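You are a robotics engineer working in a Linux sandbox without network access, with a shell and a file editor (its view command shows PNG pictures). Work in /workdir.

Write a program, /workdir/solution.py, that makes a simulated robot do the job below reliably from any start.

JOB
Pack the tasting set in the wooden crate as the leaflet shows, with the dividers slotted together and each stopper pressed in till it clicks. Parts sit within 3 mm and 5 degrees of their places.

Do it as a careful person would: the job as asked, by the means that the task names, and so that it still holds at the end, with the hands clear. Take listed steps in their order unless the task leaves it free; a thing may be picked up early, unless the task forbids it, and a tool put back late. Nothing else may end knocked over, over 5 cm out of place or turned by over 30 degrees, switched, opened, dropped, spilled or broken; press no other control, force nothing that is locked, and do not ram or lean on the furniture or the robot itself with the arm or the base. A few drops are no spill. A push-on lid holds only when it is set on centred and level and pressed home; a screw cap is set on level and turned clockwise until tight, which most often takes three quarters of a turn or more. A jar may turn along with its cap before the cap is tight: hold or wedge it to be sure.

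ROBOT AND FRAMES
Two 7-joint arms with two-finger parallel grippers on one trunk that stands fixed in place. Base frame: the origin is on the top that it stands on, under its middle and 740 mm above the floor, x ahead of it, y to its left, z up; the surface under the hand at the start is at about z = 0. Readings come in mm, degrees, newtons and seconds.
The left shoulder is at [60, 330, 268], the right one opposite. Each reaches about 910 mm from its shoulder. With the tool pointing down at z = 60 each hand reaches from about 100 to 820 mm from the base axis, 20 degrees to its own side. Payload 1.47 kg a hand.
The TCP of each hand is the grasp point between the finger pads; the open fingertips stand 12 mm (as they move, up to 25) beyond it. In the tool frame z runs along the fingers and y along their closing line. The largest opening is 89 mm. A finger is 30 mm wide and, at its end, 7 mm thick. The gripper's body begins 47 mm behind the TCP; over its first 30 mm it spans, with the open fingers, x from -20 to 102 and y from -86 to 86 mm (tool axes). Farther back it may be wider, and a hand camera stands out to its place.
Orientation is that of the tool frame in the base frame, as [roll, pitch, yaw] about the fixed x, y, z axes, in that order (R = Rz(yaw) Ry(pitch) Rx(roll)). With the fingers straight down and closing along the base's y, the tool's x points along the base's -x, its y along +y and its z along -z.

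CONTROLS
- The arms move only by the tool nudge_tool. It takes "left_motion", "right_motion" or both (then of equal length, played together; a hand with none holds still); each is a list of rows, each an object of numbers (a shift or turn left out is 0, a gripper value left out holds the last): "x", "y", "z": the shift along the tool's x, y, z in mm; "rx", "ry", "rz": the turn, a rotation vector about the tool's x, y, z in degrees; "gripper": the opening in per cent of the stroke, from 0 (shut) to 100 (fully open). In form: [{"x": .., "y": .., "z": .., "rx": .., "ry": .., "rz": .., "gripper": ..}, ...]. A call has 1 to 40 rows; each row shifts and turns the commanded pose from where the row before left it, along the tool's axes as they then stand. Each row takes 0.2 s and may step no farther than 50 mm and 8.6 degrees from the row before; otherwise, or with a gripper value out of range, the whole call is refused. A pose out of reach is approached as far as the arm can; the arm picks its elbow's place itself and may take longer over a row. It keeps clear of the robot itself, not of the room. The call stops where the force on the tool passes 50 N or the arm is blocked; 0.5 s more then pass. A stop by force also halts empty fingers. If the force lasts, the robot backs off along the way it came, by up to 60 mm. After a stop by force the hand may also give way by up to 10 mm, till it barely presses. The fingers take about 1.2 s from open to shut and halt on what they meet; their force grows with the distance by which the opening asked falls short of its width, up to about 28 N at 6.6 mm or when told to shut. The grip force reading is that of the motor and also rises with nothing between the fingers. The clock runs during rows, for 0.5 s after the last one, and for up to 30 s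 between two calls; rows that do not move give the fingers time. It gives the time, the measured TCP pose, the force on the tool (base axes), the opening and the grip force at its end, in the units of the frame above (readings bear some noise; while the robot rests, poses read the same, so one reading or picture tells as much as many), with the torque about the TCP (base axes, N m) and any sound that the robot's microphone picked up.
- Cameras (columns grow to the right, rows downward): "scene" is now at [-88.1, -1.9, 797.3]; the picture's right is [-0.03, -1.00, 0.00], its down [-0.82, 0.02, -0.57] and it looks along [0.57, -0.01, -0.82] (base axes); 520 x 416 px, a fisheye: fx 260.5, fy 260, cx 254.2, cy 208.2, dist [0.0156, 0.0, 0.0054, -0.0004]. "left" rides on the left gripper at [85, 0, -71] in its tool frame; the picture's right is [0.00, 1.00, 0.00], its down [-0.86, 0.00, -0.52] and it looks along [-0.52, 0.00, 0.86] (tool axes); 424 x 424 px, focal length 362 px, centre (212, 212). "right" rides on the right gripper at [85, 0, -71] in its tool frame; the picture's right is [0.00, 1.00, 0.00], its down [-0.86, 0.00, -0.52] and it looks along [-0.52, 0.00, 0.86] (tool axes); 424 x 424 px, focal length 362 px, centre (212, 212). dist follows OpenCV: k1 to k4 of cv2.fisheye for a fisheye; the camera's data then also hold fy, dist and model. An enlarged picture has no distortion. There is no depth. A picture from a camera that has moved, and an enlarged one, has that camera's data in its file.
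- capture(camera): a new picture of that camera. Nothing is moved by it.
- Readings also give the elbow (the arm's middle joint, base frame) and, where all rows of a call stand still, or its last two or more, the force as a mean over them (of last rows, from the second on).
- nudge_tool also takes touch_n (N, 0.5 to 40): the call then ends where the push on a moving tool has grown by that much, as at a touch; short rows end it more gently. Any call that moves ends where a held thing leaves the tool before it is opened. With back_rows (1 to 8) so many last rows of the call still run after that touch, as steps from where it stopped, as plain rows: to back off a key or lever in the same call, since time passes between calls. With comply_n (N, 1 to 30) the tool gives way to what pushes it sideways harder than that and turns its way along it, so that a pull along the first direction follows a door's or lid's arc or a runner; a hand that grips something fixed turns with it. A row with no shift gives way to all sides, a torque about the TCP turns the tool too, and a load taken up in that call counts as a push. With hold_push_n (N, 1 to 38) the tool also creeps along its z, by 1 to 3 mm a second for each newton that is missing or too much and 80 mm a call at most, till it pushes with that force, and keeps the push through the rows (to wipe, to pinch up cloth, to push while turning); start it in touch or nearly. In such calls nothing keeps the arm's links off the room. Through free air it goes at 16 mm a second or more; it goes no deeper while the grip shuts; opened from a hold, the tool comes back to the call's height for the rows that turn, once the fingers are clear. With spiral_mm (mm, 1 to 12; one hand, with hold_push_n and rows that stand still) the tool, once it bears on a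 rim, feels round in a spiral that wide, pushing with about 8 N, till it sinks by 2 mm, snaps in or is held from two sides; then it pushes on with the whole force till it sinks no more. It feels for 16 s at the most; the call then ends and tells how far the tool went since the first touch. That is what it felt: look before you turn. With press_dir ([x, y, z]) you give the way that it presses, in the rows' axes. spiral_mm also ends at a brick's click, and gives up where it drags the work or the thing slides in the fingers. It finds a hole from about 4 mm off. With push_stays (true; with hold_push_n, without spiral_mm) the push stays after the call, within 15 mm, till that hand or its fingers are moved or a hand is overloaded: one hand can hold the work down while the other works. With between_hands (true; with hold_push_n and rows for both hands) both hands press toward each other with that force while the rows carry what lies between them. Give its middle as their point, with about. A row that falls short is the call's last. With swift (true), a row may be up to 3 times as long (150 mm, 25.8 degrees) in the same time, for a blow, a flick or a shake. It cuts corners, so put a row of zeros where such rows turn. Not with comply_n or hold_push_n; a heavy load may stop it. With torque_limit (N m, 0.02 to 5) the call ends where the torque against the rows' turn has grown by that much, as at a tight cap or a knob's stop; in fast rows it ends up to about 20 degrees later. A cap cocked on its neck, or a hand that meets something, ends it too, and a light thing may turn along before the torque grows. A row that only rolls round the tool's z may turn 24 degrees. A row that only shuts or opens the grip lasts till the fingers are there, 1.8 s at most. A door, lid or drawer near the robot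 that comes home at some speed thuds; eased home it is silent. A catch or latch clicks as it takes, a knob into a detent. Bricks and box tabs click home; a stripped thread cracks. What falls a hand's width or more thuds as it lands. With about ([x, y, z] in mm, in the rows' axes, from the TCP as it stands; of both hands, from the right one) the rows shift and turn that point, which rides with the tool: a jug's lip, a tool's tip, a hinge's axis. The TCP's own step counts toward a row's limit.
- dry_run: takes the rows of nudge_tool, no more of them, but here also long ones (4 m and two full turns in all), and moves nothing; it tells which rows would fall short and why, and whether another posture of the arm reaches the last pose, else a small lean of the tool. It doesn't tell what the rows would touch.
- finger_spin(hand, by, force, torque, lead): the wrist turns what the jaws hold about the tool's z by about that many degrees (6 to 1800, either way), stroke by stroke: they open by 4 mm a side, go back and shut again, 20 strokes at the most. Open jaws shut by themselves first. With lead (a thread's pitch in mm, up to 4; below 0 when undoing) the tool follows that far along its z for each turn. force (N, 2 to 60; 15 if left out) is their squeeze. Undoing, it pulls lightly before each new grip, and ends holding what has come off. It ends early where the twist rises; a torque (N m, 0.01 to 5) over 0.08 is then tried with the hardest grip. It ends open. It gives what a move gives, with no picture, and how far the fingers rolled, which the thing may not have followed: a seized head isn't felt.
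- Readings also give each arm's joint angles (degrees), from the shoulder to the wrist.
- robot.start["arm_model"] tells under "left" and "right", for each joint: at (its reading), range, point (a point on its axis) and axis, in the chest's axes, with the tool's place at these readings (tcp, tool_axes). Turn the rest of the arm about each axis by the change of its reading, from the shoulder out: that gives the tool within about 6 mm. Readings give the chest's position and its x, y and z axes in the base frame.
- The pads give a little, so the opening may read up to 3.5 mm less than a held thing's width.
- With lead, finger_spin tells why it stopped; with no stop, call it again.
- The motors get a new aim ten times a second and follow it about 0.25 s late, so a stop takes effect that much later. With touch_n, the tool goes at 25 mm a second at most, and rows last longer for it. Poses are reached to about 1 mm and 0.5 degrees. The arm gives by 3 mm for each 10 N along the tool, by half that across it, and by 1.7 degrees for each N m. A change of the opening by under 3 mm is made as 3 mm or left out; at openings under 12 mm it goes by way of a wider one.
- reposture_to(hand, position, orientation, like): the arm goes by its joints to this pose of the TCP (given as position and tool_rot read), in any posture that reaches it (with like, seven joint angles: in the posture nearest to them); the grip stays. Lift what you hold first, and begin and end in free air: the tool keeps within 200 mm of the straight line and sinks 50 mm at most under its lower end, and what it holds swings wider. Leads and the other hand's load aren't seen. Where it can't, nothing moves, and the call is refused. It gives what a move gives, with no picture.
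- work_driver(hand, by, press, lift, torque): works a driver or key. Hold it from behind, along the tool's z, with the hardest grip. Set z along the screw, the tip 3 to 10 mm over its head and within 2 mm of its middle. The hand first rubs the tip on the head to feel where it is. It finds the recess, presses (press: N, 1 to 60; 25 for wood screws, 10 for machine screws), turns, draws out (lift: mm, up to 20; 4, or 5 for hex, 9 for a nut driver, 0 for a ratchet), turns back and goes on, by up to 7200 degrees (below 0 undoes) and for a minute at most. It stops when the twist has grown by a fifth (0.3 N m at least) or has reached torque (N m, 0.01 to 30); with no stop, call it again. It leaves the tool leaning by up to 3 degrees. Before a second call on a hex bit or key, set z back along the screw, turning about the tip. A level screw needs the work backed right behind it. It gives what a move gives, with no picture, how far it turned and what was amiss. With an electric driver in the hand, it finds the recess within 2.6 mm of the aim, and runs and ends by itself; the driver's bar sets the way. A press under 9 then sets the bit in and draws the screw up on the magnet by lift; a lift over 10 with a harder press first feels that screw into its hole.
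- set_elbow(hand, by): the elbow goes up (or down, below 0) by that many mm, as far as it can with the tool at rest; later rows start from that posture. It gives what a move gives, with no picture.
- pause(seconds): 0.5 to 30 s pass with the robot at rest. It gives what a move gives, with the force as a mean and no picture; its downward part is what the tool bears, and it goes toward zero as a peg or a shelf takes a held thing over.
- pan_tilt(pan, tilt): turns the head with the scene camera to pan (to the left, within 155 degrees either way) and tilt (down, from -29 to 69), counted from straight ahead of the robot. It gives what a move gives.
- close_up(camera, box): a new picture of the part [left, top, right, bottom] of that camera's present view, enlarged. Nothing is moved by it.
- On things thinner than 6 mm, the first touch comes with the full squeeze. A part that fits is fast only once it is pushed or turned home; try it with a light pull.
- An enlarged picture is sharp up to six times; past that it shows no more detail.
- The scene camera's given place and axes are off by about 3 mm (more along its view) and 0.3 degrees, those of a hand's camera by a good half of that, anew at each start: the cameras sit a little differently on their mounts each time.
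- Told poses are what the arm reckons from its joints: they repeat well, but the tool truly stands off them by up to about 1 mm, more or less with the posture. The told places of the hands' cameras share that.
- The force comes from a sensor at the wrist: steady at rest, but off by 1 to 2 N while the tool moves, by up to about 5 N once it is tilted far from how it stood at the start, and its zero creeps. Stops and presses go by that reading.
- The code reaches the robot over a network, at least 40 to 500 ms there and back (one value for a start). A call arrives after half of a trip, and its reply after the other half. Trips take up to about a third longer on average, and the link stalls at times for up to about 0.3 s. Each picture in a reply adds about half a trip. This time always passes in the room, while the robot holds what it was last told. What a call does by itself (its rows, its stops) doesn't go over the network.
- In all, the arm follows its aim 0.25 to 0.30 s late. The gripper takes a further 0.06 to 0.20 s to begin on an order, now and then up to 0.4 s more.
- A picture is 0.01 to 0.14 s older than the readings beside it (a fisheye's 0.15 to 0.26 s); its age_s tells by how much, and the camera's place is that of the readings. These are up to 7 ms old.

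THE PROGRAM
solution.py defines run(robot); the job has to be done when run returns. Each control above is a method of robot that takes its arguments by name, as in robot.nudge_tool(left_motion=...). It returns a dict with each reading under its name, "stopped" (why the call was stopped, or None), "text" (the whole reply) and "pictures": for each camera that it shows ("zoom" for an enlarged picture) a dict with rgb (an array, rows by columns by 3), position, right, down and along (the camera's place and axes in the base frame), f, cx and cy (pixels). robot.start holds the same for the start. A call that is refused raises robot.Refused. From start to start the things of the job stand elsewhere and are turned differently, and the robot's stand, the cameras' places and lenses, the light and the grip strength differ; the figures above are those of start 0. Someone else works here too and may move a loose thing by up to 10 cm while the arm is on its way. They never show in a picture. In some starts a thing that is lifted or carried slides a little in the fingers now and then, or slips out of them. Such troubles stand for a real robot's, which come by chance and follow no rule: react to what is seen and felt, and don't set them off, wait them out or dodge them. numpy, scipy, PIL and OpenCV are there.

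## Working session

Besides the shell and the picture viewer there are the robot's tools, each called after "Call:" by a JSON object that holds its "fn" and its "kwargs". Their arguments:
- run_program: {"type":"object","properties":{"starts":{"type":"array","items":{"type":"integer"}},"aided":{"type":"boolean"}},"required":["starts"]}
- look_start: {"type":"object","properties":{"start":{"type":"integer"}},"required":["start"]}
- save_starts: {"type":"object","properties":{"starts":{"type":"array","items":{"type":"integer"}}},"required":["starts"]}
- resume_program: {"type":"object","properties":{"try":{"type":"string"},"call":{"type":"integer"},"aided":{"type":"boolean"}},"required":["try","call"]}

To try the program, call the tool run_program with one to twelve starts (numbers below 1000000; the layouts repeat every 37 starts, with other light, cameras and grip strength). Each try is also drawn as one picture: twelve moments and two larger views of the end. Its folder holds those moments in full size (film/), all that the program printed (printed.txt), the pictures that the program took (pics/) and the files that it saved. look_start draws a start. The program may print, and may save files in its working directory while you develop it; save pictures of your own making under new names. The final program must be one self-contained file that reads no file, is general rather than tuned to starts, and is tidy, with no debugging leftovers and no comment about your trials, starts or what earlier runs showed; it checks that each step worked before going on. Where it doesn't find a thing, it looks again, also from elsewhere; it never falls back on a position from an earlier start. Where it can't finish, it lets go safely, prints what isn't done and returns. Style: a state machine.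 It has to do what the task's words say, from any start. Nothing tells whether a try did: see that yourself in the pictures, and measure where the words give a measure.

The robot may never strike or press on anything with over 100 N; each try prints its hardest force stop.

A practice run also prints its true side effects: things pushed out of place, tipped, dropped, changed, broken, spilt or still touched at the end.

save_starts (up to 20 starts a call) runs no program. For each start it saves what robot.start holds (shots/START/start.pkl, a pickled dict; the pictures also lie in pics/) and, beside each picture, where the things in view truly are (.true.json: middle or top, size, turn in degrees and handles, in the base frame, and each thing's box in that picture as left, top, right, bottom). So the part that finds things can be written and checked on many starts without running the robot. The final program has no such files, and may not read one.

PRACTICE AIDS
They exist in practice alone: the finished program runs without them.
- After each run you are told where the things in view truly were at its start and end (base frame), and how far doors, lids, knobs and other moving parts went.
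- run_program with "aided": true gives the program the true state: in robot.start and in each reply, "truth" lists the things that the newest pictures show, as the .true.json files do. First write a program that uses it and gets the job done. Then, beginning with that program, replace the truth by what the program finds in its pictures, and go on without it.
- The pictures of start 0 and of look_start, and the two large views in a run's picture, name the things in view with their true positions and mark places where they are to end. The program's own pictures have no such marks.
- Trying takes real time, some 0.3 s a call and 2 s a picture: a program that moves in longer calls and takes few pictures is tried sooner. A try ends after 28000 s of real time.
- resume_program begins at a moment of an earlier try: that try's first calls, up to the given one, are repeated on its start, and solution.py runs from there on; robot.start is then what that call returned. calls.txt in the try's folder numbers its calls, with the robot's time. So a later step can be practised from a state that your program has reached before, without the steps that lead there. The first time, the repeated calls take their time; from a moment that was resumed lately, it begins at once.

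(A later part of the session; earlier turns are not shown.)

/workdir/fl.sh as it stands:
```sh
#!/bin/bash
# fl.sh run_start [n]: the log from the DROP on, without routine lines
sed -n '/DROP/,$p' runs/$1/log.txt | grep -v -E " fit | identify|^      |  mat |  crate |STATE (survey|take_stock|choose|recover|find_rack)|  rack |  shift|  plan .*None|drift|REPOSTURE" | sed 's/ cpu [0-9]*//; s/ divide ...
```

```bash
cd /workdir && cat src/h_plan.py
```

```text
# ---------------------------------------------------------------- planning

BACK_OFF = 70.0         # a thing is looked at, and left, from this far
TRAVEL_HEIGHT = 190.0   # of the tool, with a load that clears all things
LEAN_COST = 12.0        # for each square radian
FLIP_COST = 14.0        # for a posture with the wrist flipped
SLACK = 10.0            # a plan is looked for only if it may save this much
DIVIDER_HANDS, SOLID_HANDS = {"left": 0.0, "right": 16.0}, {"right": 0.0, "left": 8.0}     # what the use of each costs
MEETING = np.array([340.0, 0, 260])     # where one hand passes a divider to the other
READY = {hand: np.radians([25, -25, 0, 120, 0, 85, 0]) for hand in SIDE}

# Where the pads may hold a solid: the height over its foot, the place on the pad (across, and back from the tip), a cost.
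GRIPS = {GLASS: [(55, 0, 7, 0), (44, 0, 10, 0.5), (30, 0, 10, 1)],
         BOTTLE: [(84, 0, 8, 0), (44, 0, 11, 1.5), (37, 0, 11, 2), (16, 0, 11, 3), (84, 8, 6, 9), (84, -8, 6, 9)],
         STOPPER: [(18.5, x, 4, abs(x) / 3) for x in (0, 4, -4, 8, -8)] + [(16.5, x, 2.5, 7) for x in (12, -12)]}
MOST_LEVER = {GLASS: 27.0, BOTTLE: 12.0, STOPPER: 12.0}     # held farther beside its middle, it may swing in the fingers


@dataclass
class Grasp:
    thing: object       # as it lies in the tool frame
    width: float
    opening: float      # the gap with which the fingers come and go
    cost: float = 0.0
    lever: float = 0.0  # from the thing's middle to the pads

    @property
    def edgewise(self):
        return isinstance(self.thing, Divider) and self.width > DIVIDER_HEIGHT / 2

    def tool_poses(self, target, reference):
        """Places and turns of the tool with which the held thing is where the target is."""
        if isinstance(self.thing, Divider):
            own = self.thing.pose.R
        else:
            side = unit(Y - self.thing.axis[1] * self.thing.axis)
            own = np.column_stack([np.cross(side, self.thing.axis), side, self.thing.axis])
        R = target.frames(reference) @ own.T
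        return target.p - R @ self.thing.p, R


@lru_cache(None)
def solid_grasps(shape, colour):
    """The ways to hold a solid across its axis, at every angle to the fingers, that its shape allows."""
    grasps, heights = [], np.linspace(-shape.half, shape.half, 96)
    for height, across, depth, cost in GRIPS[shape]:
        height -= shape.half
        tip = tip_reach(2 * shape.radius_at(height))
        for angle in np.radians(np.arange(-135, 136, 15)):
            axis = np.array([math.sin(angle), 0, -math.cos(angle)])
            solid = Solid(shape, colour, np.array([across, 0, tip - depth]) - height * axis, axis)
            x, _, z = solid.along(heights).T
            width = 2 * shape.radius_at(heights[(np.abs(x) < 15) & (z < tip) & (z > tip - 43)]).max()
            hand = hand_balls(width)
            if (solid.distance(hand[:, :3]) - 1.3 * hand[:, 3]).min() > -0.6 and width < 2 * shape.radius_at(height) + 4:
                grasps.append(Grasp(solid, width, 2 * shape.radius + 8, cost + 0.12 * abs(height * axis[0]), abs(height)))
    return grasps


def divider_grasp(length):
    """At its middle, with the fingertips 21 mm below its top."""
    return Grasp(Divider(length, Pose((tip_reach(DIVIDER_THICKNESS) + DIVIDER_HEIGHT - 21) * Z, FINGERS_DOWN)), DIVIDER_THICKNESS, 22.0)


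def grasps_at(divider, tips, closing, forward_way, width, opening):
    """The two grasps of a divider that have the fingertips at a point, and close and point along these lines."""
    tools = [Pose(tips - tip_reach(width) * forward_way, np.column_stack([np.cross(y, forward_way), y, forward_way]))
             for y in (closing, -closing)]
    return [Grasp(divider.moved(tool.inverse()), width, opening) for tool in tools]


def spare_grasps(divider):
    """Ways to hold a fallen divider that leave the middle of its top free: across its width, or by a corner."""
    along, normal, up = divider.pose.R.T
    half, square, plumb, grasps = divider.length / 2, -np.sign(normal[2]) * normal, unit(along[2] * along - Z), []
    for part, aside, end in product((1, 0.5, 0), (52, 66, half - 18, half - 6), (1, -1)):
        z = unit(plumb + part * (square - plumb))
        if (slant := abs(up @ z)) < 0.5:
            width = DIVIDER_HEIGHT * math.sqrt(1 - slant ** 2) + DIVIDER_THICKNESS * slant
            tips = divider.middle + end * aside * along + (DIVIDER_HEIGHT / 2 * slant - 2) * z
            grasps += [replace(grasp, cost=12 * slant + 0.05 * aside) for grasp in grasps_at(divider, tips, np.cross(z, along), z, width, width + 10)]
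    for end, side in product((1, -1), repeat=2):
        z, corner = -unit(end * along + side * up), divider.middle + end * half * along + side * DIVIDER_HEIGHT / 2 * up
        grasps += grasps_at(divider, corner + 22 * z, normal, z, DIVIDER_THICKNESS, 22.0)
    return grasps


@dataclass
class Station:
    """A tool pose at which a thing is taken or left, with the way out of it."""
    target: object
    pose: Pose
    way: np.ndarray
    q: np.ndarray       # the arm's posture, backed off
    cost: float

    @property
    def above(self):
        return self.pose.shifted(BACK_OFF * self.way)


@dataclass
class Plan:
    hand: str
    grasp: Grasp
    pick: Station
    put: Station
    dragged: bool = False
    handed: bool = False    # to the other hand, whose station put then is

    @property
    def cost(self):
        return self.grasp.cost + self.pick.cost + self.put.cost


def carried(balls_, p, R):
    """Where the balls of the tool frame are, for a batch of tool poses."""
    return balls_[:, :3] @ R.swapaxes(-1, -2) + p[..., None, :], balls_[:, 3]


def limb_balls(hand, q, gap):
    """The balls of a whole arm in one posture."""
    return np.vstack([balls(*arm_balls(hand, q)), balls(*carried(hand_balls(gap), *forward(hand, q)[:2]))])


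def balls_apart(some, others):
    return (cdist(some[:, :3], others[:, :3]) - some[:, 3:] - others[:, 3]).min()


class Planner:
    def __init__(self, world, arms):
        self.world, self.arms = world, arms
        self.failed = {hand: [] for hand in SIDE}       # tool poses at which something went wrong

    def arm_room(self, hand, q):
        """The room of an arm in these postures; the robot gives the other arm's shoulder a wide berth."""
        arm, gripper = arm_balls(hand, q), carried(hand_balls(STROKE)[::3], *forward(hand, q)[:2])
        x, y, _ = shoulder(hand)
        apart = [(post_distance(x, -y, 120, 620, centres) - radii).min(-1) for centres, radii in (arm, gripper)]
        return np.minimum.reduce([self.world.clearance(*arm), *apart])

    def arm_cost(self, hand, q, short):
        """What postures cost; endless where they fall short, lie at a limit or touch something."""
        margin = np.degrees(joint_margin(q))
        room = self.arm_room(hand, q)
        stretch = (rad(25) - q[..., 3]).clip(0) + (rad(15) - np.abs(q[..., 5])).clip(0)
        cost = 0.3 * (20 - margin).clip(0) + 0.3 * (AMPLE - room) + 20 * stretch + 0.7 * np.abs(q - self.arms.joints(hand)).max(-1)
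        return np.where((short < 1) & (margin > 5) & (room > 0), cost, np.inf)

    def station(self, hand, targets, grasp, without, least=1.5, slanted=False, flipped=None):
        """The best station for any of the targets, with at least that much room.

        Its way is upright, or may be slanted with the tool. Unless told otherwise, the wrist stays as it is.
        """
        poses = [grasp.tool_poses(target, self.world.crate.R[:, 1]) for target in targets]
        p, R = (np.concatenate(part) for part in zip(*poses))
        index = np.repeat(np.arange(len(targets)), len(poses[0][0]))
        opened = hand_balls(grasp.opening)
        keep = R[:, 2, 2] < 0.04
        p, R, index = p[keep], R[keep], index[keep]
        room = self.world.clearance(*carried(np.vstack([opened, finger_balls(grasp.width)]), p, R), without)
        if not (room > least).any():
            return None
        p, R, index, room = (part[room > least] for part in (p, R, index, room))
        q, short = posture(hand, p, R, is_flipped(self.arms.joints(hand)) if flipped is None else flipped)
        lean = np.arccos(-R[:, 2, 2].clip(-1, 1))
        cost = self.arm_cost(hand, q, short) + LEAN_COST * lean ** 2
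        cost += 3 * (np.linalg.norm(R - self.arms.tool(hand).R, axis=(1, 2)) > 0.2)
        for pose in self.failed[hand]:
            cost += 20 * (np.linalg.norm(p - pose.p, axis=1) < 25) * (np.linalg.norm(R - pose.R, axis=(1, 2)) < 0.5)
        order = np.argsort(cost + 1.2 * (8 - room).clip(0))[:min(10, np.isfinite(cost).sum())]
        options = [(i, Z, 0.0) for i in order] + [(i, -R[i, :, 2], 2.0) for i in order if slanted and 0.2 < lean[i] < 1.1]
        if not options:
            return None
        order, way, extra = (np.array(part) for part in zip(*options))
        p, R, room = p[order], R[order], room[order]
        load = balls(grasp.thing.skin()[::3])
        for back in (8, 18, 32, 50, BACK_OFF):
            own = grasp.thing.distance(opened[:, :3] + back * way[:, None] @ R) - opened[:, 3]
            room = np.minimum.reduce([room, self.world.clearance(*carried(opened, p + back * way, R), without), 4 * own.min(1) - 3])
            if back > 30:
                room = np.minimum(room, 4 + self.world.room(*carried(load, p + back * way, R), without).min(1))
        q, short = follow(hand, q[order], p + BACK_OFF * way, R, 2)
        extra = extra + 20 * (follow(hand, q, p + (TRAVEL_HEIGHT - p[:, 2:]).clip(0) * Z, R, 3)[1] > 1)
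        cost = np.where((room > least) & (short < 1), cost[order] + extra + 1.2 * (8 - room).clip(0), np.inf)
        i = cost.argmin()
        return Station(targets[index[order[i]]], Pose(p[i], R[i]), way[i], q[i], cost[i]) if cost[i] < 70 else None

    def press_station(self, hand, top):
        """A station at which the shut fingertips are at this point."""
        spot = Solid(STOPPER, "", top - STOPPER.half * Z, Z)
        tips = Solid(STOPPER, "", (tip_reach(0) + STOPPER.half) * Z, -Z)
        grasp = Grasp(tips, 0.0, 32.0)
        return self.station(hand, [spot], grasp, spot, -20.0) or self.station(hand, [spot], grasp, spot, -20.0, flipped=False)

    def plan(self, hand, flipped, thing, goals, limit):
        """The best way, below a cost limit, to bring a thing to one of the goals, which all have the same tilt."""
        if isinstance(thing, Divider):
            options = [(0.0, divider_grasp(thing.length))]
        else:
            options = [(grasp.cost + LEAN_COST * sum((math.acos(-grasp.thing.axis[2]) - end.tilt) ** 2 for end in (thing, goals[0])),
                        grasp) for grasp in solid_grasps(thing.shape, thing.colour)
                       if grasp.lever * max(math.sin(end.tilt) for end in (thing, goals[0])) < MOST_LEVER[thing.shape]]
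        best = None
        for bound, grasp in sorted(options, key=lambda option: option[0]):
            if bound + SLACK > limit:
                break
            pick = self.station(hand, [thing], grasp, thing, slanted=True, flipped=flipped)
            put = pick and grasp.cost + pick.cost < limit and self.station(hand, goals, grasp, thing, flipped=flipped)
            if put and Plan(hand, grasp, pick, put).cost < limit:
                best = Plan(hand, grasp, pick, put)
                limit = best.cost
        return best

    def best_plan(self, thing, stages):
        """The best plan for any of the stages: sets of goals, each with the cost of what is then left to do."""
        ways = [(extra, hand, False) for hand, extra in (DIVIDER_HANDS if isinstance(thing, Divider) else SOLID_HANDS).items()]
        ways += [(extra + FLIP_COST, hand, True) for extra, hand, _ in ways if dist(thing.p[:2], shoulder(hand)[:2]) < 300]
        best, least = None, 100.0
        for later, goals in stages:
            for extra, hand, flipped in ways:
                plan = self.plan(hand, flipped, thing, goals, least - later - extra)
                if plan:
                    best, least = plan, plan.cost + later + extra
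        return best

    def drag_plan(self, solid):
        """The best way to draw a solid along the table, out of a tight place; for that, any grasp will do."""
        world, plans = self.world, []
        shifts = np.concatenate([length * heading(np.radians(np.arange(0, 360, 30))) for length in (50, 90)])
        ways = shifts[:, None] * np.linspace(0.15, 1, 6)[:, None]
        skin = solid.skin() + ways[:, :, None]
        space = np.minimum(world.room(skin, 0.0, solid, 70.0), world.wood_distance(skin)).min(-1)
        free = (space.min(1) > 0) & (world.ground(skin).max((1, 2)) <= world.ground(solid.skin()).max())
        for (hand, extra), grasp in product(SOLID_HANDS.items(), solid_grasps(solid.shape, solid.colour)):
            grasp = replace(grasp, opening=grasp.width + 8)
            if pick := self.station(hand, [solid], grasp, solid, slanted=True, flipped=False):
                R = np.tile(pick.pose.R, (len(shifts), 1, 1))
                room = world.clearance(*carried(hand_balls(grasp.opening), pick.pose.p + ways, R[:, None]), solid).min(1)
                q, short = follow(hand, np.tile(pick.q, (len(shifts), 1)), pick.above.p + shifts, R, 3)
                cost = np.where(free & (room > 1), extra + self.arm_cost(hand, q, short) - 0.4 * space[:, -1], np.inf)
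                i = cost.argmin()
                put = Station(replace(solid, p=solid.p + shifts[i]), pick.pose.shifted(shifts[i]), pick.way, q[i], cost[i])
                plans += [Plan(hand, grasp, pick, put, dragged=True)] * int(cost[i] < np.inf)
        return min(plans, key=lambda plan: plan.cost, default=None)

    def meeting(self, giver, grasp):
        """Stations in the air at which a held divider is given and taken, with both hands leaning alike; or None."""
        hands, grasps = (giver, OTHER[giver]), (grasp, divider_grasp(grasp.thing.length))
        give, take = (each.thing.pose.inverse() for each in grasps)
        R = about_z(np.radians(np.arange(0, 360, 20))) @ between(unit(give.R[:, 2] + take.R[:, 2]), -Z)
        p, options = MEETING - DIVIDER_HEIGHT / 2 * R[:, :, 2], []
        for tools in ((give, take), (give, flat_pose(0, 0, 0, math.pi) @ take)):
            stations = []
            for hand, tool in zip(hands, tools):
                at, axes = p + R @ tool.p, R @ tool.R
                q, short = posture(hand, at, axes)
                back, also_short = follow(hand, q, at - BACK_OFF * axes[:, :, 2], axes, 2)
                costs = self.arm_cost(hand, q, short) + self.arm_cost(hand, back, also_short)
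                stations.append([Station(Divider(grasp.thing.length, Pose(p[i], R[i])), Pose(at[i], axes[i]), -axes[i, :, 2], q[i], cost)
                                 for i, cost in enumerate(costs)])
            for pair in zip(*stations):
                limbs = (limb_balls(hand, station.q, each.opening) for hand, station, each in zip(hands, pair, grasps))
                if (cost := pair[0].cost + pair[1].cost) < np.inf and (room := balls_apart(*limbs)) > 6:
                    options.append((cost - 0.5 * min(room, 30), pair))
        return min(options, key=lambda option: option[0], default=(0, None))[1]

    def rescue_plan(self, divider, goal):
        """The best way to take a fallen divider anyhow, so that the other hand can take it over and bring it to its goal."""
        plans = []
        for hand, extra in DIVIDER_HANDS.items():
            if put := self.station(OTHER[hand], [goal], divider_grasp(divider.length), divider, flipped=False):
                plans += [Plan(hand, replace(grasp, cost=grasp.cost + extra), pick, put, handed=True) for grasp in spare_grasps(divider)
                          if (pick := self.station(hand, [divider], grasp, divider, slanted=True, flipped=False))]
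        return next((plan for plan in sorted(plans, key=lambda plan: plan.cost) if self.meeting(plan.hand, plan.grasp)), None)

    def push_plan(self, divider, goal):
        """The best way to push a fallen divider lengthwise with shut fingers, till it can be taken."""
        world, plans = self.world, []
        for end, aside, length, (twist, behind) in product((1, -1), (0, 8, -8), (34, 70), ((90, 20), (0, 11))):
            way = unit(-end * divider.pose.R[:, 0] * [1, 1, 0])
            tips = divider.middle + end * divider.length / 2 * divider.pose.R[:, 0] - behind * way + aside * np.cross(Z, way)
            tips[2] = max(tips[2] - 6, world.ground(tips[None], False)[0] + 2)
            pushed, shifts = divider.moved(Pose(length * way, np.eye(3))), np.linspace(0.2, 1, 5)[:, None] * (length + 4) * way
            if world.wood_distance(pushed.skin()).min() < min(0, world.wood_distance(divider.skin()).min()) - 1:
                continue
            for (hand, extra), grasp in product(DIVIDER_HANDS.items(), grasps_at(divider, tips, about_z(rad(twist)) @ way, -Z, 0.0, 0.0)):
                pick = self.station(hand, [divider], grasp, divider, flipped=False)
                if pick and world.clearance(*carried(hand_balls(0), pick.pose.p + shifts, pick.pose.R), divider).min() > 1:
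                    put = Station(pushed, pick.pose.shifted(shifts[-1]), Z, pick.q, extra + 0.2 * length + 0.3 * abs(aside))
                    plans.append(Plan(hand, grasp, pick, put, dragged=True))
        plans.sort(key=lambda plan: plan.cost)
        later = Planner(copy(world), self.arms)
        later.world.dividers = [other for other in world.dividers if other is not divider]
        return next((plan for plan in plans[:8] if later.rescue_plan(plan.put.target, goal)), None)

    def shift_plan(self, thing, goal):
        """A way to shift a thing that can't be lifted where it lies, if there is one."""
        if isinstance(thing, Solid):
            return self.drag_plan(thing)
        return self.push_plan(thing, goal) if thing.fallen else None

    def resting_goals(self, solid, shun=None):
        """Stages on the table: standing, and lying or a little above that."""
        spots = self.world.spots(solid, 5, shun) if isinstance(solid, Solid) else []
        if not spots:
            return []
        height, rise = solid.shape.stances[1]
        axes = math.cos(rise) * heading(np.radians(np.arange(90, 271, 45))) + math.sin(rise) * Z
        return ([(20, [replace(solid, p=spot + (solid.shape.half + 1) * Z, axis=Z) for spot in spots])]
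                + [(42 + drop, [replace(solid, p=spot + (height + drop) * Z, axis=axis) for spot in spots[:3] for axis in axes])
                   for drop in ((1, 6, 11) if solid.shape is STOPPER else (1,))])

    def refuge(self, hand, grasp, pick):
        """A station at which to get rid of a held thing: on a free spot, or else where it was taken."""
        for _, goals in self.resting_goals(grasp.thing.moved(pick.pose)):
            station = self.station(hand, goals, grasp, None, 0.0)
            if station:
                return station
        return pick

    def viewpoint(self, hand, point, tried, taken):
        """A tool pose from which the hand's camera sees a point closely, from a side that is still missing."""
        yaws = np.radians(np.arange(0, 360, 20))
        R = np.concatenate([tool_down(yaws, rad(dip) - CAMERA_DIP) for dip in (50, 66)])
        sight = R @ [-math.cos(CAMERA_DIP), 0, math.sin(CAMERA_DIP)]
        p = point - 290 * sight - R @ CAMERA_AT
        q, short = posture(hand, p, R)
        line_of_sight = point - np.arange(50, 200, 12)[:, None] * sight[:, None]
        hidden = np.minimum(self.world.room(line_of_sight, 0.0), self.world.wood_distance(line_of_sight)).min(1)
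        cost = self.arm_cost(hand, q, short) + np.repeat([0, 2], len(yaws)) + (12 - hidden).clip(0)
        cost[self.world.clearance(*carried(hand_balls(STROKE), p, R)) < 12] = np.inf
        for pose in tried:
            apart = np.abs(wrap(np.tile(yaws, 2) - pose.yaw - math.pi))
            cost += np.where(apart < rad(30), np.inf, 12 * (rad(110) - apart).clip(0) * any(pose is other for other in taken))
        i = cost.argmin()
        return Pose(p[i], R[i]) if cost[i] < np.inf else None

    def route(self, hand, goal, q_goal, load, floor):
        """Poses that lead to the goal: up, across as low as there is room above the floor, and down."""
        start, q_start = self.arms.tool(hand), self.arms.joints(hand)
        if is_flipped(q_start) != is_flipped(q_goal):
            return None
        for knots in ([q_goal], [READY[hand], q_goal])[:1 if is_flipped(q_goal) else 2]:
            knots.insert(0, written_like(q_start, knots[0]))
            q = np.vstack(knots[:1] + [np.linspace(a, b, 2 + int(np.abs(a - b).max() / rad(4)))[1:] for a, b in zip(knots, knots[1:])])
            p, R = forward(hand, q)[:2]
            part = np.linspace(0, 1, len(q))[:, None]
            p += (1 - part) * (start.p - p[0]) + part * (goal.p - p[-1])
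            R[0], R[-1], p[:, 2] = start.R, goal.R, np.linspace(start.p[2], goal.p[2], len(q))
            centres, radii = carried(load, p, R)
            ends = self.world.clearance(centres[[0, -1]], radii).min()
            lowest = (p[:, 2] - (centres[..., 2] - radii).min(1)).max() + floor
            for least, level in product((12, min(ends, 12) - 2), lowest + np.array([0, 20, 45, 75, 110, 150, 200, 260])):
                across = np.column_stack([p[:, :2], p[:, 2].clip(level)])
                legs = [np.linspace(start.p, across[0], 5)[:-1], across, np.linspace(across[-1], goal.p, 5)[1:]]
                path, at = np.vstack(legs), np.r_[[0] * 4, 0:len(q), [-1] * 4]
                room = self.world.clearance(*carried(load, path, R[at]))
                if room.min() > min(ends, 8) - 2 and room[4:-4].min() > (min(ends, 12) - 2 if level < p[[0, -1], 2].max() else least):
                    postures, short = follow(hand, q[at], path, R[at], 3)
                    if short.max() < 3 and self.arm_room(hand, postures).min() > 0:
                        return [start, *map(Pose, across, R), goal]
        return None
```

```bash
cd /workdir && cat src/i_arm.py src/g_world.py
```

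```text
# ---------------------------------------------------------------- arms and cameras

class Trouble(Exception):
    """A step didn't go as planned."""


GIVE = 1.2      # N for each mm that the tool is sent into something firm


def as_step(change):
    return dict(zip(("x", "y", "z", "rx", "ry", "rz"), map(float, [*change.p, *np.degrees(rotvec(change.R))])))


def snapped(start, pose):
    """The arm goes by whole steps of 1 mm and half a degree: the nearest to a pose that they lead to."""
    def whole(change, step):
        return np.where(np.abs(change) > 0.65 * step, np.round(change / step) * step, 0.0)
    return Pose(start.p + whole(pose.p - start.p, 1.0), turn(whole(rotvec(pose.R @ start.R.T), rad(0.5))) @ start.R)


def steps_along(start, poses, mm, degrees=8.0):
    """Rows that lead through the poses, with a rest at each sharp corner."""
    rows, direction = [], None
    for pose in poses:
        shift = pose.p - start.p
        if dist(shift) > 5:
            if direction is not None and unit(shift) @ direction < 0.7:
                rows += [{}, {}]
            direction = unit(shift)
        count = math.ceil(max(dist(shift) / mm, start.angle_to(pose) / rad(degrees)) - 1e-6)
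        way = [start.towards(pose, part) for part in np.linspace(0, 1, count + 1)]
        rows += [as_step(a.inverse() @ b) for a, b in zip(way, way[1:])]
        start = pose
    return rows


class Arms:
    def __init__(self, robot):
        self.robot, self.readings = robot, robot.start

    def tool(self, hand):
        return Pose(np.array(self.readings[f"{hand}_position"], float),
                    Rotation.from_euler("xyz", self.readings[f"{hand}_tool_rot"], degrees=True).as_matrix())

    def joints(self, hand):
        return np.radians(self.readings[f"{hand}_joint angles"])

    def gap(self, hand):
        return self.readings[f"{hand}_finger_gap"]

    def force(self, hand):
        return np.array(self.readings[f"{hand}_wrist_force"], float)

    def play(self, hand, rows, touch=None):
        """Run rows; tells whether a touch ended them."""
        for first in range(0, len(rows), 40):
            self.readings = self.robot.nudge_tool(**{f"{hand}_motion": rows[first:first + 40]}, **({"touch_n": touch} if touch else {}))
            stop = self.readings["stopped"]
            if stop and touch and "as much as was asked" in stop:
                return True
            if stop:
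                raise Trouble(stop)
        return False

    def hindrance(self, hand, poses):
        """What would keep the arm from going through the poses, if anything."""
        picks = np.unique(np.r_[0, 1, np.linspace(0, len(poses) - 1, 36).astype(int), len(poses) - 2].clip(0, len(poses) - 1))
        rows = steps_along(self.tool(hand), [poses[i] for i in picks], 4000, 170)
        rows = [row for row in rows if row]
        text = self.robot.dry_run(**{f"{hand}_motion": rows})["text"] if rows else ""
        return "" if "every row is in reach" in text else text

    def move(self, hand, poses, mm=45.0, touch=None, gap=None):
        start = self.tool(hand)
        rows = steps_along(start, [*poses[:-1], snapped(start, poses[-1])], mm) + [{}]
        if gap is not None:
            rows[0] = dict(rows[0], gripper=100 * gap / STROKE)
        return self.play(hand, rows, touch)

    def reach(self, hand, pose, touch=None):
        """Make up what the tool is short of a pose, and come to rest."""
        for _ in range(2):
            tool = self.tool(hand)
            if not steps_along(tool, [snapped(tool, pose)], 25.0):
                return False
            if self.move(hand, [pose], 25.0, touch):
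                return True
        if dist(self.tool(hand).p, pose.p) > 3:
            raise Trouble("the arm falls short")
        return False

    def shift(self, hand, shifts):
        """Shift the tool's aim, which lies beyond the tool while that bears on something."""
        R = self.tool(hand).R
        self.play(hand, [as_step(Pose(shift @ R, np.eye(3))) for shift in shifts] + [{}])

    def grip(self, hand, gap):
        self.play(hand, [{"gripper": 100 * gap / STROKE}, {}, {}])

    def rest(self):
        self.readings = self.robot.pause(seconds=0.5)

    def raise_elbow(self, hand, q):
        """Bring the elbow back up, if it has sagged from where it is in that posture."""
        sag = forward(hand, q)[2][3, 2] - self.readings[f"{hand}_elbow"][2]
        if sag > 15:
            self.readings = self.robot.set_elbow(hand=hand, by=float(sag))

    def reposture(self, hand, q):
        """Go to a posture by the joints; tells whether the robot found a way."""
        p, R = forward(hand, q)[:2]
        try:
            self.readings = self.robot.reposture_to(hand=hand, position=p.tolist(), like=np.degrees(q).tolist(),
                                                    orientation=Rotation.from_matrix(R).as_euler("xyz", degrees=True).tolist())
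        except self.robot.Refused:
            return False
        return is_flipped(self.joints(hand)) == is_flipped(q)


@dataclass
class Shot:
    """A picture, and how the arms stood."""
    camera: str
    picture: dict
    joints: dict
    tools: dict
    gaps: dict


class Eyes:
    def __init__(self, robot, arms):
        self.robot, self.arms = robot, arms
        self.plain = dict(robot.start["pictures"])       # each camera's last picture that was not enlarged
        self.casts = {camera: np.zeros(2) for camera in self.plain}
        self.mounts = {hand: arms.tool(hand).inverse() @ View(self.plain[hand]).pose for hand in SIDE}
        self.head = None
        self.correction = None                           # of the scene camera's pose, as the head now stands

    def turn_head(self, pan, tilt):
        if self.head != (pan, tilt):
            self.head, self.correction = (pan, tilt), None
            self.arms.readings = self.robot.pan_tilt(pan=pan, tilt=tilt)
            self.arms.rest()
            self.shoot("scene")

    def shoot(self, camera, at=None, half=0.0):
        """Take a picture; with a point, an enlarged one that reaches about that far around it."""
        if at is None:
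            picture = self.plain[camera] = self.robot.capture(camera=camera)["pictures"][camera]
        else:
            plain = View(self.plain[camera])
            if camera in SIDE:
                plain.pose = self.arms.tool(camera) @ self.mounts[camera]
            size = np.array(plain.free.shape[::-1], float)
            reach = min(half * plain.f / dist(at, plain.pose.p), size.min() / 2)
            centre = plain.project(at).clip(reach, size - reach)
            picture = self.robot.close_up(camera=camera, box=[*map(float, centre - reach), *map(float, centre + reach)])["pictures"]["zoom"]
        return Shot(camera, picture, *({hand: read(hand) for hand in SIDE} for read in (self.arms.joints, self.arms.tool, self.arms.gap)))

    def develop(self, shot):
        view = View(shot.picture, self.casts[shot.camera])
        if shot.camera in SIDE:
            view.pose = shot.tools[shot.camera] @ self.mounts[shot.camera]
        elif self.correction:
            view.pose = self.correction @ view.pose
        hide_robot(view, shot.joints, shot.tools, shot.gaps, shot.camera)
        return view

    def look(self, camera, at=None, half=0.0):
        return self.develop(self.shoot(camera, at, half))

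    def calibrate(self, shots):
        """Learn a camera's colour cast and, for a hand with open fingers, its true place; gives the views."""
        camera = shots[0].camera
        self.casts[camera] = np.median([colour_cast(shot.picture["rgb"]) for shot in shots], axis=0)
        if camera in SIDE:
            views = [View(shot.picture, self.casts[camera]) for shot in shots]
            for view in views:
                view.pose = self.mounts[camera]
            self.mounts[camera] = self.mounts[camera].shifted(calibrate_mount(views)[0])
        return [self.develop(shot) for shot in shots]


# ---------------------------------------------------------------- the table as a whole

def place(shape, colour, column):
    """Where a solid is to end, in the crate's frame."""
    x, y = (column - 1.5) * PITCH, (COLOURS.index(colour) - 1) * PITCH
    return Solid(shape, colour, np.array([x, y, CRATE_FLOOR + shape.half]), Z)


def stopper_on(bottle, pressed=False):
    """A stopper in the bottle's mouth; it stands a little proud till it is pressed in."""
    return Solid(STOPPER, "brown", bottle.along(BOTTLE.half + STOPPER.half - CORK_LENGTH + (not pressed)), bottle.axis)


BOTTLE_PLACES = [place(BOTTLE, colour, 0) for colour in COLOURS]
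GLASS_PLACES = [place(GLASS, colour, column) for colour in COLOURS for column in (1, 2, 3)]
TABLE = ((-60, -620), (690, 420))
WALL_X = 700.0
AMPLE = 15.0        # more room than this makes no difference


def block_distance(pose, half, height, points):
    return box_distance(pose.into(points), np.append(half, height))


def rod_distance(a, b, radius, points):
    a, b = np.array(a, float), np.array(b, float)
    part = ((points - a) @ (b - a) / dist(a, b) ** 2).clip(0, 1)
    return np.linalg.norm(points - a - part[..., None] * (b - a), axis=-1) - radius


def post_distance(x, y, radius, height, points):
    side, top = np.hypot(points[..., 0] - x, points[..., 1] - y) - radius, points[..., 2] - height
    return np.hypot(side.clip(0), top.clip(0)) + np.maximum(side, top).clip(None, 0)


def find_cloth(views):
    """Points that fill the yellow cloth: those that no view shows as anything else."""
    grid = np.stack(np.meshgrid(np.arange(0, 700, 6.0), np.arange(-760, -150, 6.0), np.arange(3, 64, 6.0)), -1).reshape(-1, 3)
    yellow = other = 0
    for view in views:
        cloth = cv2.morphologyEx(view.mask("yellow"), cv2.MORPH_CLOSE, np.ones((9, 9)))
        glass = sum(view.mask(name) for name in COLOURS)
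        yellow = yellow + view.at(cloth * view.free, grid)
        other = other + view.at((1 - cloth - glass).clip(0) * view.free, grid)
    return grid[(yellow > 1.5) & (other < 0.5)]


class World:
    """What is known of the things on the table."""

    def __init__(self):
        self.mat = self.crate = self.stand = self.rack = self.leaflet = flat_pose(5000, 0, 0, 0)    # not seen yet
        self.cloth = None
        self.other_arm = None                       # as balls, while both arms are over the table
        self.dividers, self.loose = [], []          # dividers and solids still to be packed
        self.seated = []                            # the filled ones of DIVIDER_SEATS
        self.packed = {}                            # place: the solid in it, in the crate's frame
        self.corked, self.pressed = set(), set()    # places of bottles

    def contents(self):
        solids = {place: solid.moved(self.crate) for place, solid in self.packed.items()}
        return [*solids.values()] + [stopper_on(solids[place]) for place in solids if place in self.corked]

    def unseen(self):
        """The shapes and colours of the solids that are neither packed nor known to lie about."""
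        wanted = Counter([(place.shape, place.colour) for place in BOTTLE_PLACES + GLASS_PLACES if place not in self.packed]
                         + [(STOPPER, "brown")] * (len(BOTTLE_PLACES) - len(self.corked)))
        return wanted - Counter((solid.shape, solid.colour) for solid in self.loose)

    def free_seats(self):
        return [seat for seat in DIVIDER_SEATS if seat not in self.seated]

    def missing_lengths(self):
        """Of the dividers that are neither seated nor known to stand or lie about."""
        return [*(Counter(seat.length for seat in self.free_seats()) - Counter(other.length for other in self.dividers)).elements()]

    def hide_known_edges(self, views, but=None):
        """Hide in views what might pass for part of a fallen divider: other dividers, and the crate's rim and grid."""
        (a, b), (c, d) = CRATE_INSIDE - 2, CRATE_HALF + 2
        rim = [box_points(xs, ys, (CRATE_HEIGHT, CRATE_HEIGHT), 300) for side in (1, -1)
               for xs, ys in (((side * a, side * c), (-d, d)), ((-c, c), (side * b, side * d)))]
        grid = [skin[skin[:, 2] > CRATE_HEIGHT - 5] for skin in (seat.skin(3.0) for seat in self.seated)]
        hulls = [*map(self.crate.out, rim + grid)] + [other.skin(4.0 * other.fallen) for other in self.dividers if other is not but]
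        for view, hull in product(views, hulls):
            view.hide(hull)
        return views

    def places_for(self, solid):
        """The free places for a solid, the nearest first; a stopper's are those of the open bottles."""
        if solid.shape is STOPPER:
            return [place for place in reversed(BOTTLE_PLACES) if place in self.packed and place not in self.corked]
        free = [place for place in BOTTLE_PLACES + GLASS_PLACES
                if place not in self.packed and (place.shape, place.colour) == (solid.shape, solid.colour)]
        return sorted(free, key=lambda place: dist(self.crate.out(place.p), solid.p) > PITCH / 2)

    def ground(self, points, upright=True):
        """The height of what a thing would rest on at these places; only upright ones go into holes and cells."""
        flat = points * [1, 1, 0]

        def on(pose, half):
            return (np.abs(pose.into(flat)[..., :2]) < half).all(-1)
        in_hole = np.linalg.norm(flat[..., None, :2] - stand_holes(self.stand)[:, :2], axis=-1).min(-1) < 13
        return np.select([in_hole & upright, on(self.stand, STAND_HALF), on(self.crate, CRATE_INSIDE), on(self.mat, MAT_HALF)],
                         [MAT_TOP + STAND_HEIGHT - CORK_LENGTH + 1, MAT_TOP + STAND_HEIGHT, FLOOR if upright else RIM - 1, MAT_TOP], 0.0)

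    def wood_distance(self, points):
        """From the crate and the stand. Once its cells are complete, the crate counts as a block."""
        crate = block_distance(self.crate, CRATE_HALF, CRATE_HEIGHT, points)
        if self.free_seats() and (inside := crate < AMPLE).any():
            local = self.crate.into(points[inside])
            hollow = box_distance(local - (CRATE_FLOOR + 100) * Z, np.append(CRATE_INSIDE, 100))
            crate[inside] = np.minimum.reduce([np.maximum(crate[inside], -hollow)] + [seat.distance(local) for seat in self.seated])
        return np.minimum(crate, block_distance(self.stand, STAND_HALF, STAND_HEIGHT, points))

    def rack_distance(self, points):
        return box_distance(np.abs(self.rack.into(points)) - RAIL_OFFSET * X, np.append(RAIL_HALF, RAIL_HEIGHT))

    def firm_distance(self, points):
        return np.minimum.reduce([points[..., 2], block_distance(self.mat, MAT_HALF, MAT_TOP, points), self.wood_distance(points)])

    def support_distance(self, points):
        """From all that a fallen divider may rest on."""
        return np.minimum.reduce([self.firm_distance(points), self.rack_distance(points)] + [other.distance(points) for other in self.dividers])

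    def room(self, centres, radii, without=None, enough=AMPLE):
        """How far balls are from everything but the table, the mat, the crate and the stand."""
        x, y, z = np.moveaxis(self.leaflet.into(centres), -1, 0)
        leaflet = np.maximum.reduce([np.abs(x) - LEAFLET_HALF_WIDTH - 3, z * LEAFLET_UP[1] - y * LEAFLET_UP[2] - 3,
                                     y - 190, z - LEAFLET_LENGTH * LEAFLET_UP[2] - 5])
        room = np.minimum.reduce(
            [leaflet, WALL_X - centres[..., 0], self.rack_distance(centres),
             post_distance(0, 0, 53, 57, centres), box_distance(centres - [0, 0, 104], np.array([80, 30, 12])),
             rod_distance((-20, 0, 60), (-130, 0, 750), 33, centres)]
            + [post_distance(*shoulder(hand)[:2], *size, centres) for hand in SIDE for size in ((68, 18), (64, 330))]) - radii
        if self.other_arm is not None:
            for *centre, radius in self.other_arm:
                room = np.minimum(room, np.linalg.norm(centres - centre, axis=-1) - radii - radius)
        radii = np.broadcast_to(radii, room.shape)
        low = centres[..., 2] - radii < 130 + enough
        points, sizes, nearest = centres[low], radii[low], room[low]
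        for thing in self.dividers + self.loose + self.contents():
            if without is None or dist(thing.p[:2], without.p[:2]) > 8:
                near = np.linalg.norm(points - thing.p, axis=-1) - sizes < enough + (125 if isinstance(thing, Divider) else 55)
                if near.any():
                    nearest[near] = np.minimum(nearest[near], thing.distance(points[near]) - sizes[near])
        if self.cloth is not None:
            near = box_distance(points - (self.cloth.mins + self.cloth.maxes) / 2, (self.cloth.maxes - self.cloth.mins) / 2) - sizes < enough
            nearest[near] = np.minimum(nearest[near], self.cloth.query(points[near])[0] - sizes[near])
        room[low] = nearest
        return room.clip(None, enough)

    def clearance(self, centres, radii, without=None):
        """The least room of each set of balls. Flat, firm things are known well, so less room is needed there."""
        return np.minimum(4 * (self.firm_distance(centres) - radii - 1.2), self.room(centres, radii, without)).min(-1)

    def spots(self, without, count, shun=None):
        """Free, level places on which a thing can be set down, away from the one to shun."""
        grid = np.stack(np.meshgrid(np.arange(140, 620, 15.0), np.arange(-520, 420, 15.0), [0.0]), -1).reshape(-1, 3)
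        grid[:, 2] = self.ground(grid)
        level = np.ptp(self.ground(grid[:, None] + 36 * heading(np.arange(8) * math.pi / 4)), axis=1) < 1
        room = np.minimum(self.room(grid + 15 * Z, 0.0, without, 100.0), self.wood_distance(grid))
        merit = np.where(level & (room > 45), room - 0.1 * np.linalg.norm(grid - [330, -200, 0], axis=1), -np.inf)
        if shun is not None:
            merit[np.linalg.norm(grid - shun.p, axis=1) < 200] = -np.inf
        spots = []
        while len(spots) < count and merit.max() > -np.inf:
            spots.append(grid[merit.argmax()])
            merit[np.linalg.norm(grid - spots[-1], axis=1) < 100] = -np.inf
        return spots

    def skyline(self):
        """A height that no loose thing reaches, wherever someone may have put it."""
        return max([RIM] + [MAT_TOP + 2 * solid.shape.half for solid in self.loose]) + 8
```

```bash
cd /workdir && ./fl.sh 029_start1 70 190
```

```text
121/264 DROP 1 ('rack', 42, 6, 25)
125/273 gap 0.0
188/406 STATE find_fallen
206/437 fallen long mid [491.9 298. 11.4] tilt 89 along [0.0, 1.0, -0.0] 000.4 true [492.0, 298.0, 11.0] tilt 90 q0.90
206/437 rescue left w45 c3/4/5 tool [491.7 364. 36.4] z [0.02, -0.0, -1.0] way [0. 0. 1.]
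206/437 STATE take
213/452 refit long mid [492. 297.7 11.4] tilt 89 along [0.0, 1.0, -0.0] 000.5 true [492.0, 298.0, 11.0] tilt 90 by [ 0.1 -0.2 0. ] 0deg q0.85
217/461 felt 4.6
219/464 gap 44.9
222/468 STATE hand_over
224/473 TROUBLE hand_over stopped in row 17 (left hand): the held thing left the tool; the commanded pose is now the measured one
289/608 STATE find_fallen
305/644 fallen long mid [490.2 119.3 12.8] tilt 91 along [-0.16, 0.99, 0.0] 001.9 true [490.0, 120.0, 11.0] tilt 90 q0.78
305/644 rescue left w45 c3/4/5 tool [480. 184.5 37.8] z [-0.01, -0.0, -1.0] way [0. 0. 1.]
305/644 STATE take
312/661 refit long mid [490.3 118.8 12.8] tilt 91 along [-0.16, 0.99, 0.0] 002.2 true [490.0, 120.0, 11.0] tilt 90 by [ 0.1 -0.5 0. ] 0deg q0.89
314/668 felt 6.6
315/670 gap 45.2
319/674 STATE hand_over
333/695 refit long mid [340.9 0.5 260.6] tilt 54 along [0.18, 0.98, 0.0] 002.6 true [341.0, 1.0, 258.0] tilt 44 by [0.8 0.8 0.2] 9deg q0.49
337/705 gap 5.6
338/707 TROUBLE hand_over the fingers didn't get hold of the long
339/708 STATE withdraw
353/739 STATE set_down
356/747 lower -4.3 xy [ 0.3 -0. ] F [0.4, 0.4, 0.7]
419/882 STATE find_fallen
436/915 fallen long mid [277.1 40.1 45.7] tilt 83 along [0.1, 0.98, -0.18] 229.7 true [490.0, 119.0, 11.0] tilt 90 q0.29
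451/948 fallen long mid [490.4 119.2 12.7] tilt 92 along [-0.16, 0.99, -0.01] 001.8 true [490.0, 119.0, 11.0] tilt 90 q0.87
451/948 rescue left w45 c3/4/5 tool [481. 184.8 37.1] z [-0.04, -0.01, -1.0] way [0. 0. 1.]
451/948 STATE take
457/960 refit long mid [490. 118.8 12.7] tilt 92 along [-0.15, 0.99, -0.01] 001.7 true [490.0, 119.0, 11.0] tilt 90 by [-0.4 -0.4 0. ] 1deg q0.83
460/969 felt 6.5
461/971 gap 45.2
465/976 STATE hand_over
467/980 TROUBLE hand_over stopped in row 13 (left hand): the held thing left the tool; the commanded pose is now the measured one
535/1118 STATE find_fallen
551/1150 fallen long mid [494.4 52.8 11.6] tilt 86 along [0.05, 1.0, -0.0] 000.7 true [494.0, 53.0, 11.0] tilt 90 q0.73
551/1150 rescue None
551/1150 rescue None
551/1150 plan long [405.4 297.9 9. ] yaw -90.1 left b0 w3 c0/4/4 lean 0/0 way [0. 0. 1.] to long [336.8 29.8 63. ] yaw -90.1
551/1150 STATE take
558/1164 div long [405.3 297.9 9. ] yaw -90.0 q [0.29, 0.44] err [ 0.3 -0.1 -0.5] tilt 0
561/1172 gap 2.9
564/1175 STATE carry
572/1185 STATE seat_divider
575/1198 lower -0.1 xy [-0.9 -0.8] F [1.1, 0.4, 0.5]
579/1204 STATE tamp_divider
583/1212 gap 0.0
588/1221 lower 0.6 xy [ 0.5 -0. ] F [0.7, 0.3, 1.5]
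608/1260 STATE find_fallen
624/1293 fallen long mid [495. 52.6 12.8] tilt 94 along [0.05, 1.0, 0.0] 002.1 true [494.0, 53.0, 11.0] tilt 90 q0.93
624/1293 rescue left w45 c6/8/4 tool [501. 162. 37.] z [-0.04, 0.0, -1.0] way [0. 0. 1.]
624/1293 STATE take
631/1308 refit long mid [495.2 52.3 12.8] tilt 94 along [0.04, 1.0, 0.0] 002.3 true [494.0, 53.0, 11.0] tilt 90 by [ 0.2 -0.4 0. ] 0deg q0.81
634/1316 felt 1.5
636/1319 gap 0.0
637/1322 TROUBLE take the fingers didn't get hold of the long
```

```bash
cd /workdir && ./fl.sh 029_start18 70 190
```

```text
225/405 DROP 3 ('mid', 1.0, 15, 15, 120)
229/415 gap 0.0
231/416 DRY left hand would fall short: row 3, 4 (row 3: joint 1, 6 at its end (1 is at the shoulder); short by 40.0 mm and 11.0 degrees; another posture of the arm reaches the last pose)
232/416 DRY left hand would fall short: row 1 (row 1: joint 1, 6 at its end (1 is at the shoulder); short by 80.0 mm and 0.0 degrees; another posture of the arm reaches the last pose)
308/575 STATE find_fallen
323/604 fallen short mid [379.7 120.5 64.1] tilt 87 along [1.0, 0.03, 0.01] 002.3 true [379.0, 121.0, 62.0] tilt 89 q1.35
323/604 rescue left w45 c3/3/5 tool [327.6 117.6 88.8] z [0.0, 0.05, -1.0] way [0. 0. 1.]
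323/604 STATE take
330/616 refit short mid [379.9 120.5 64.1] tilt 87 along [1.0, 0.03, 0.01] 002.4 true [379.0, 121.0, 62.0] tilt 89 by [0.2 0. 0. ] 0deg q1.03
334/625 felt 6.7
335/627 gap 0.0
336/630 TROUBLE take the fingers didn't get hold of the short
421/793 STATE find_fallen
436/822 fallen short mid [379.1 119.6 63.4] tilt 91 along [0.99, 0.14, 0.01] 001.8 true [378.0, 120.0, 62.0] tilt 90 q1.26
436/822 rescue left w45 c3/4/5 tool [430.3 127.4 88.8] z [0.01, -0.02, -1.0] way [0. 0. 1.]
436/822 STATE take
442/835 refit short mid [379.3 119.7 63.4] tilt 91 along [0.99, 0.14, 0.01] 001.9 true [378.0, 120.0, 62.0] tilt 90 by [0.2 0.1 0. ] 0deg q1.21
449/847 felt 4.8
451/851 gap 0.0
452/853 TROUBLE take the fingers didn't get hold of the short
538/1018 STATE find_fallen
553/1046 fallen short mid [378.7 108.1 63.6] tilt 90 along [1.0, -0.01, 0.01] 002.0 true [378.0, 109.0, 62.0] tilt 90 q1.30
553/1046 rescue left w45 c4/3/5 tool [301.5 109.2 87.9] z [0.01, -0.0, -1.0] way [0. 0. 1.]
553/1046 STATE take
561/1060 refit short mid [378.5 108.7 63.6] tilt 90 along [1.0, -0.02, 0.01] 001.7 true [378.0, 109.0, 62.0] tilt 90 by [-0.2 0.6 0. ] 0deg q1.11
563/1066 felt 6.6
564/1068 gap 44.8
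567/1071 STATE hand_over
572/1088 TROUBLE hand_over stopped in row 32 (left hand): the force on the tool passed its limit at 69 N (the readings are from after the stop) (hand on the other arm); the commanded pose is
573/1089 STATE withdraw
583/1110 STATE set_down
586/1117 lower -7.0 xy [ 1.1 -1. ] F [-0.6, 0.1, 1.6]
671/1282 STATE find_fallen
688/1312 fallen short mid [378.6 96.9 70.7] tilt 26 along [-1.0, -0.06, -0.03] 014.1 true [378.0, 108.0, 62.0] tilt 90 q0.55
704/1342 fallen short mid [378.7 107.7 63.2] tilt 90 along [1.0, -0.02, 0.01] 001.4 true [378.0, 108.0, 62.0] tilt 90 q1.24
704/1342 rescue left w45 c3/4/5 tool [326.5 108.6 87.7] z [0.01, 0.0, -1.0] way [0. 0. 1.]
704/1342 STATE take
712/1357 refit short mid [378.9 108.5 63.2] tilt 90 along [1.0, -0.01, 0.01] 001.6 true [378.0, 108.0, 62.0] tilt 90 by [0.2 0.7 0. ] 1deg q0.95
717/1366 felt 4.9
719/1370 gap 0.0
720/1373 TROUBLE take the fingers didn't get hold of the short
```

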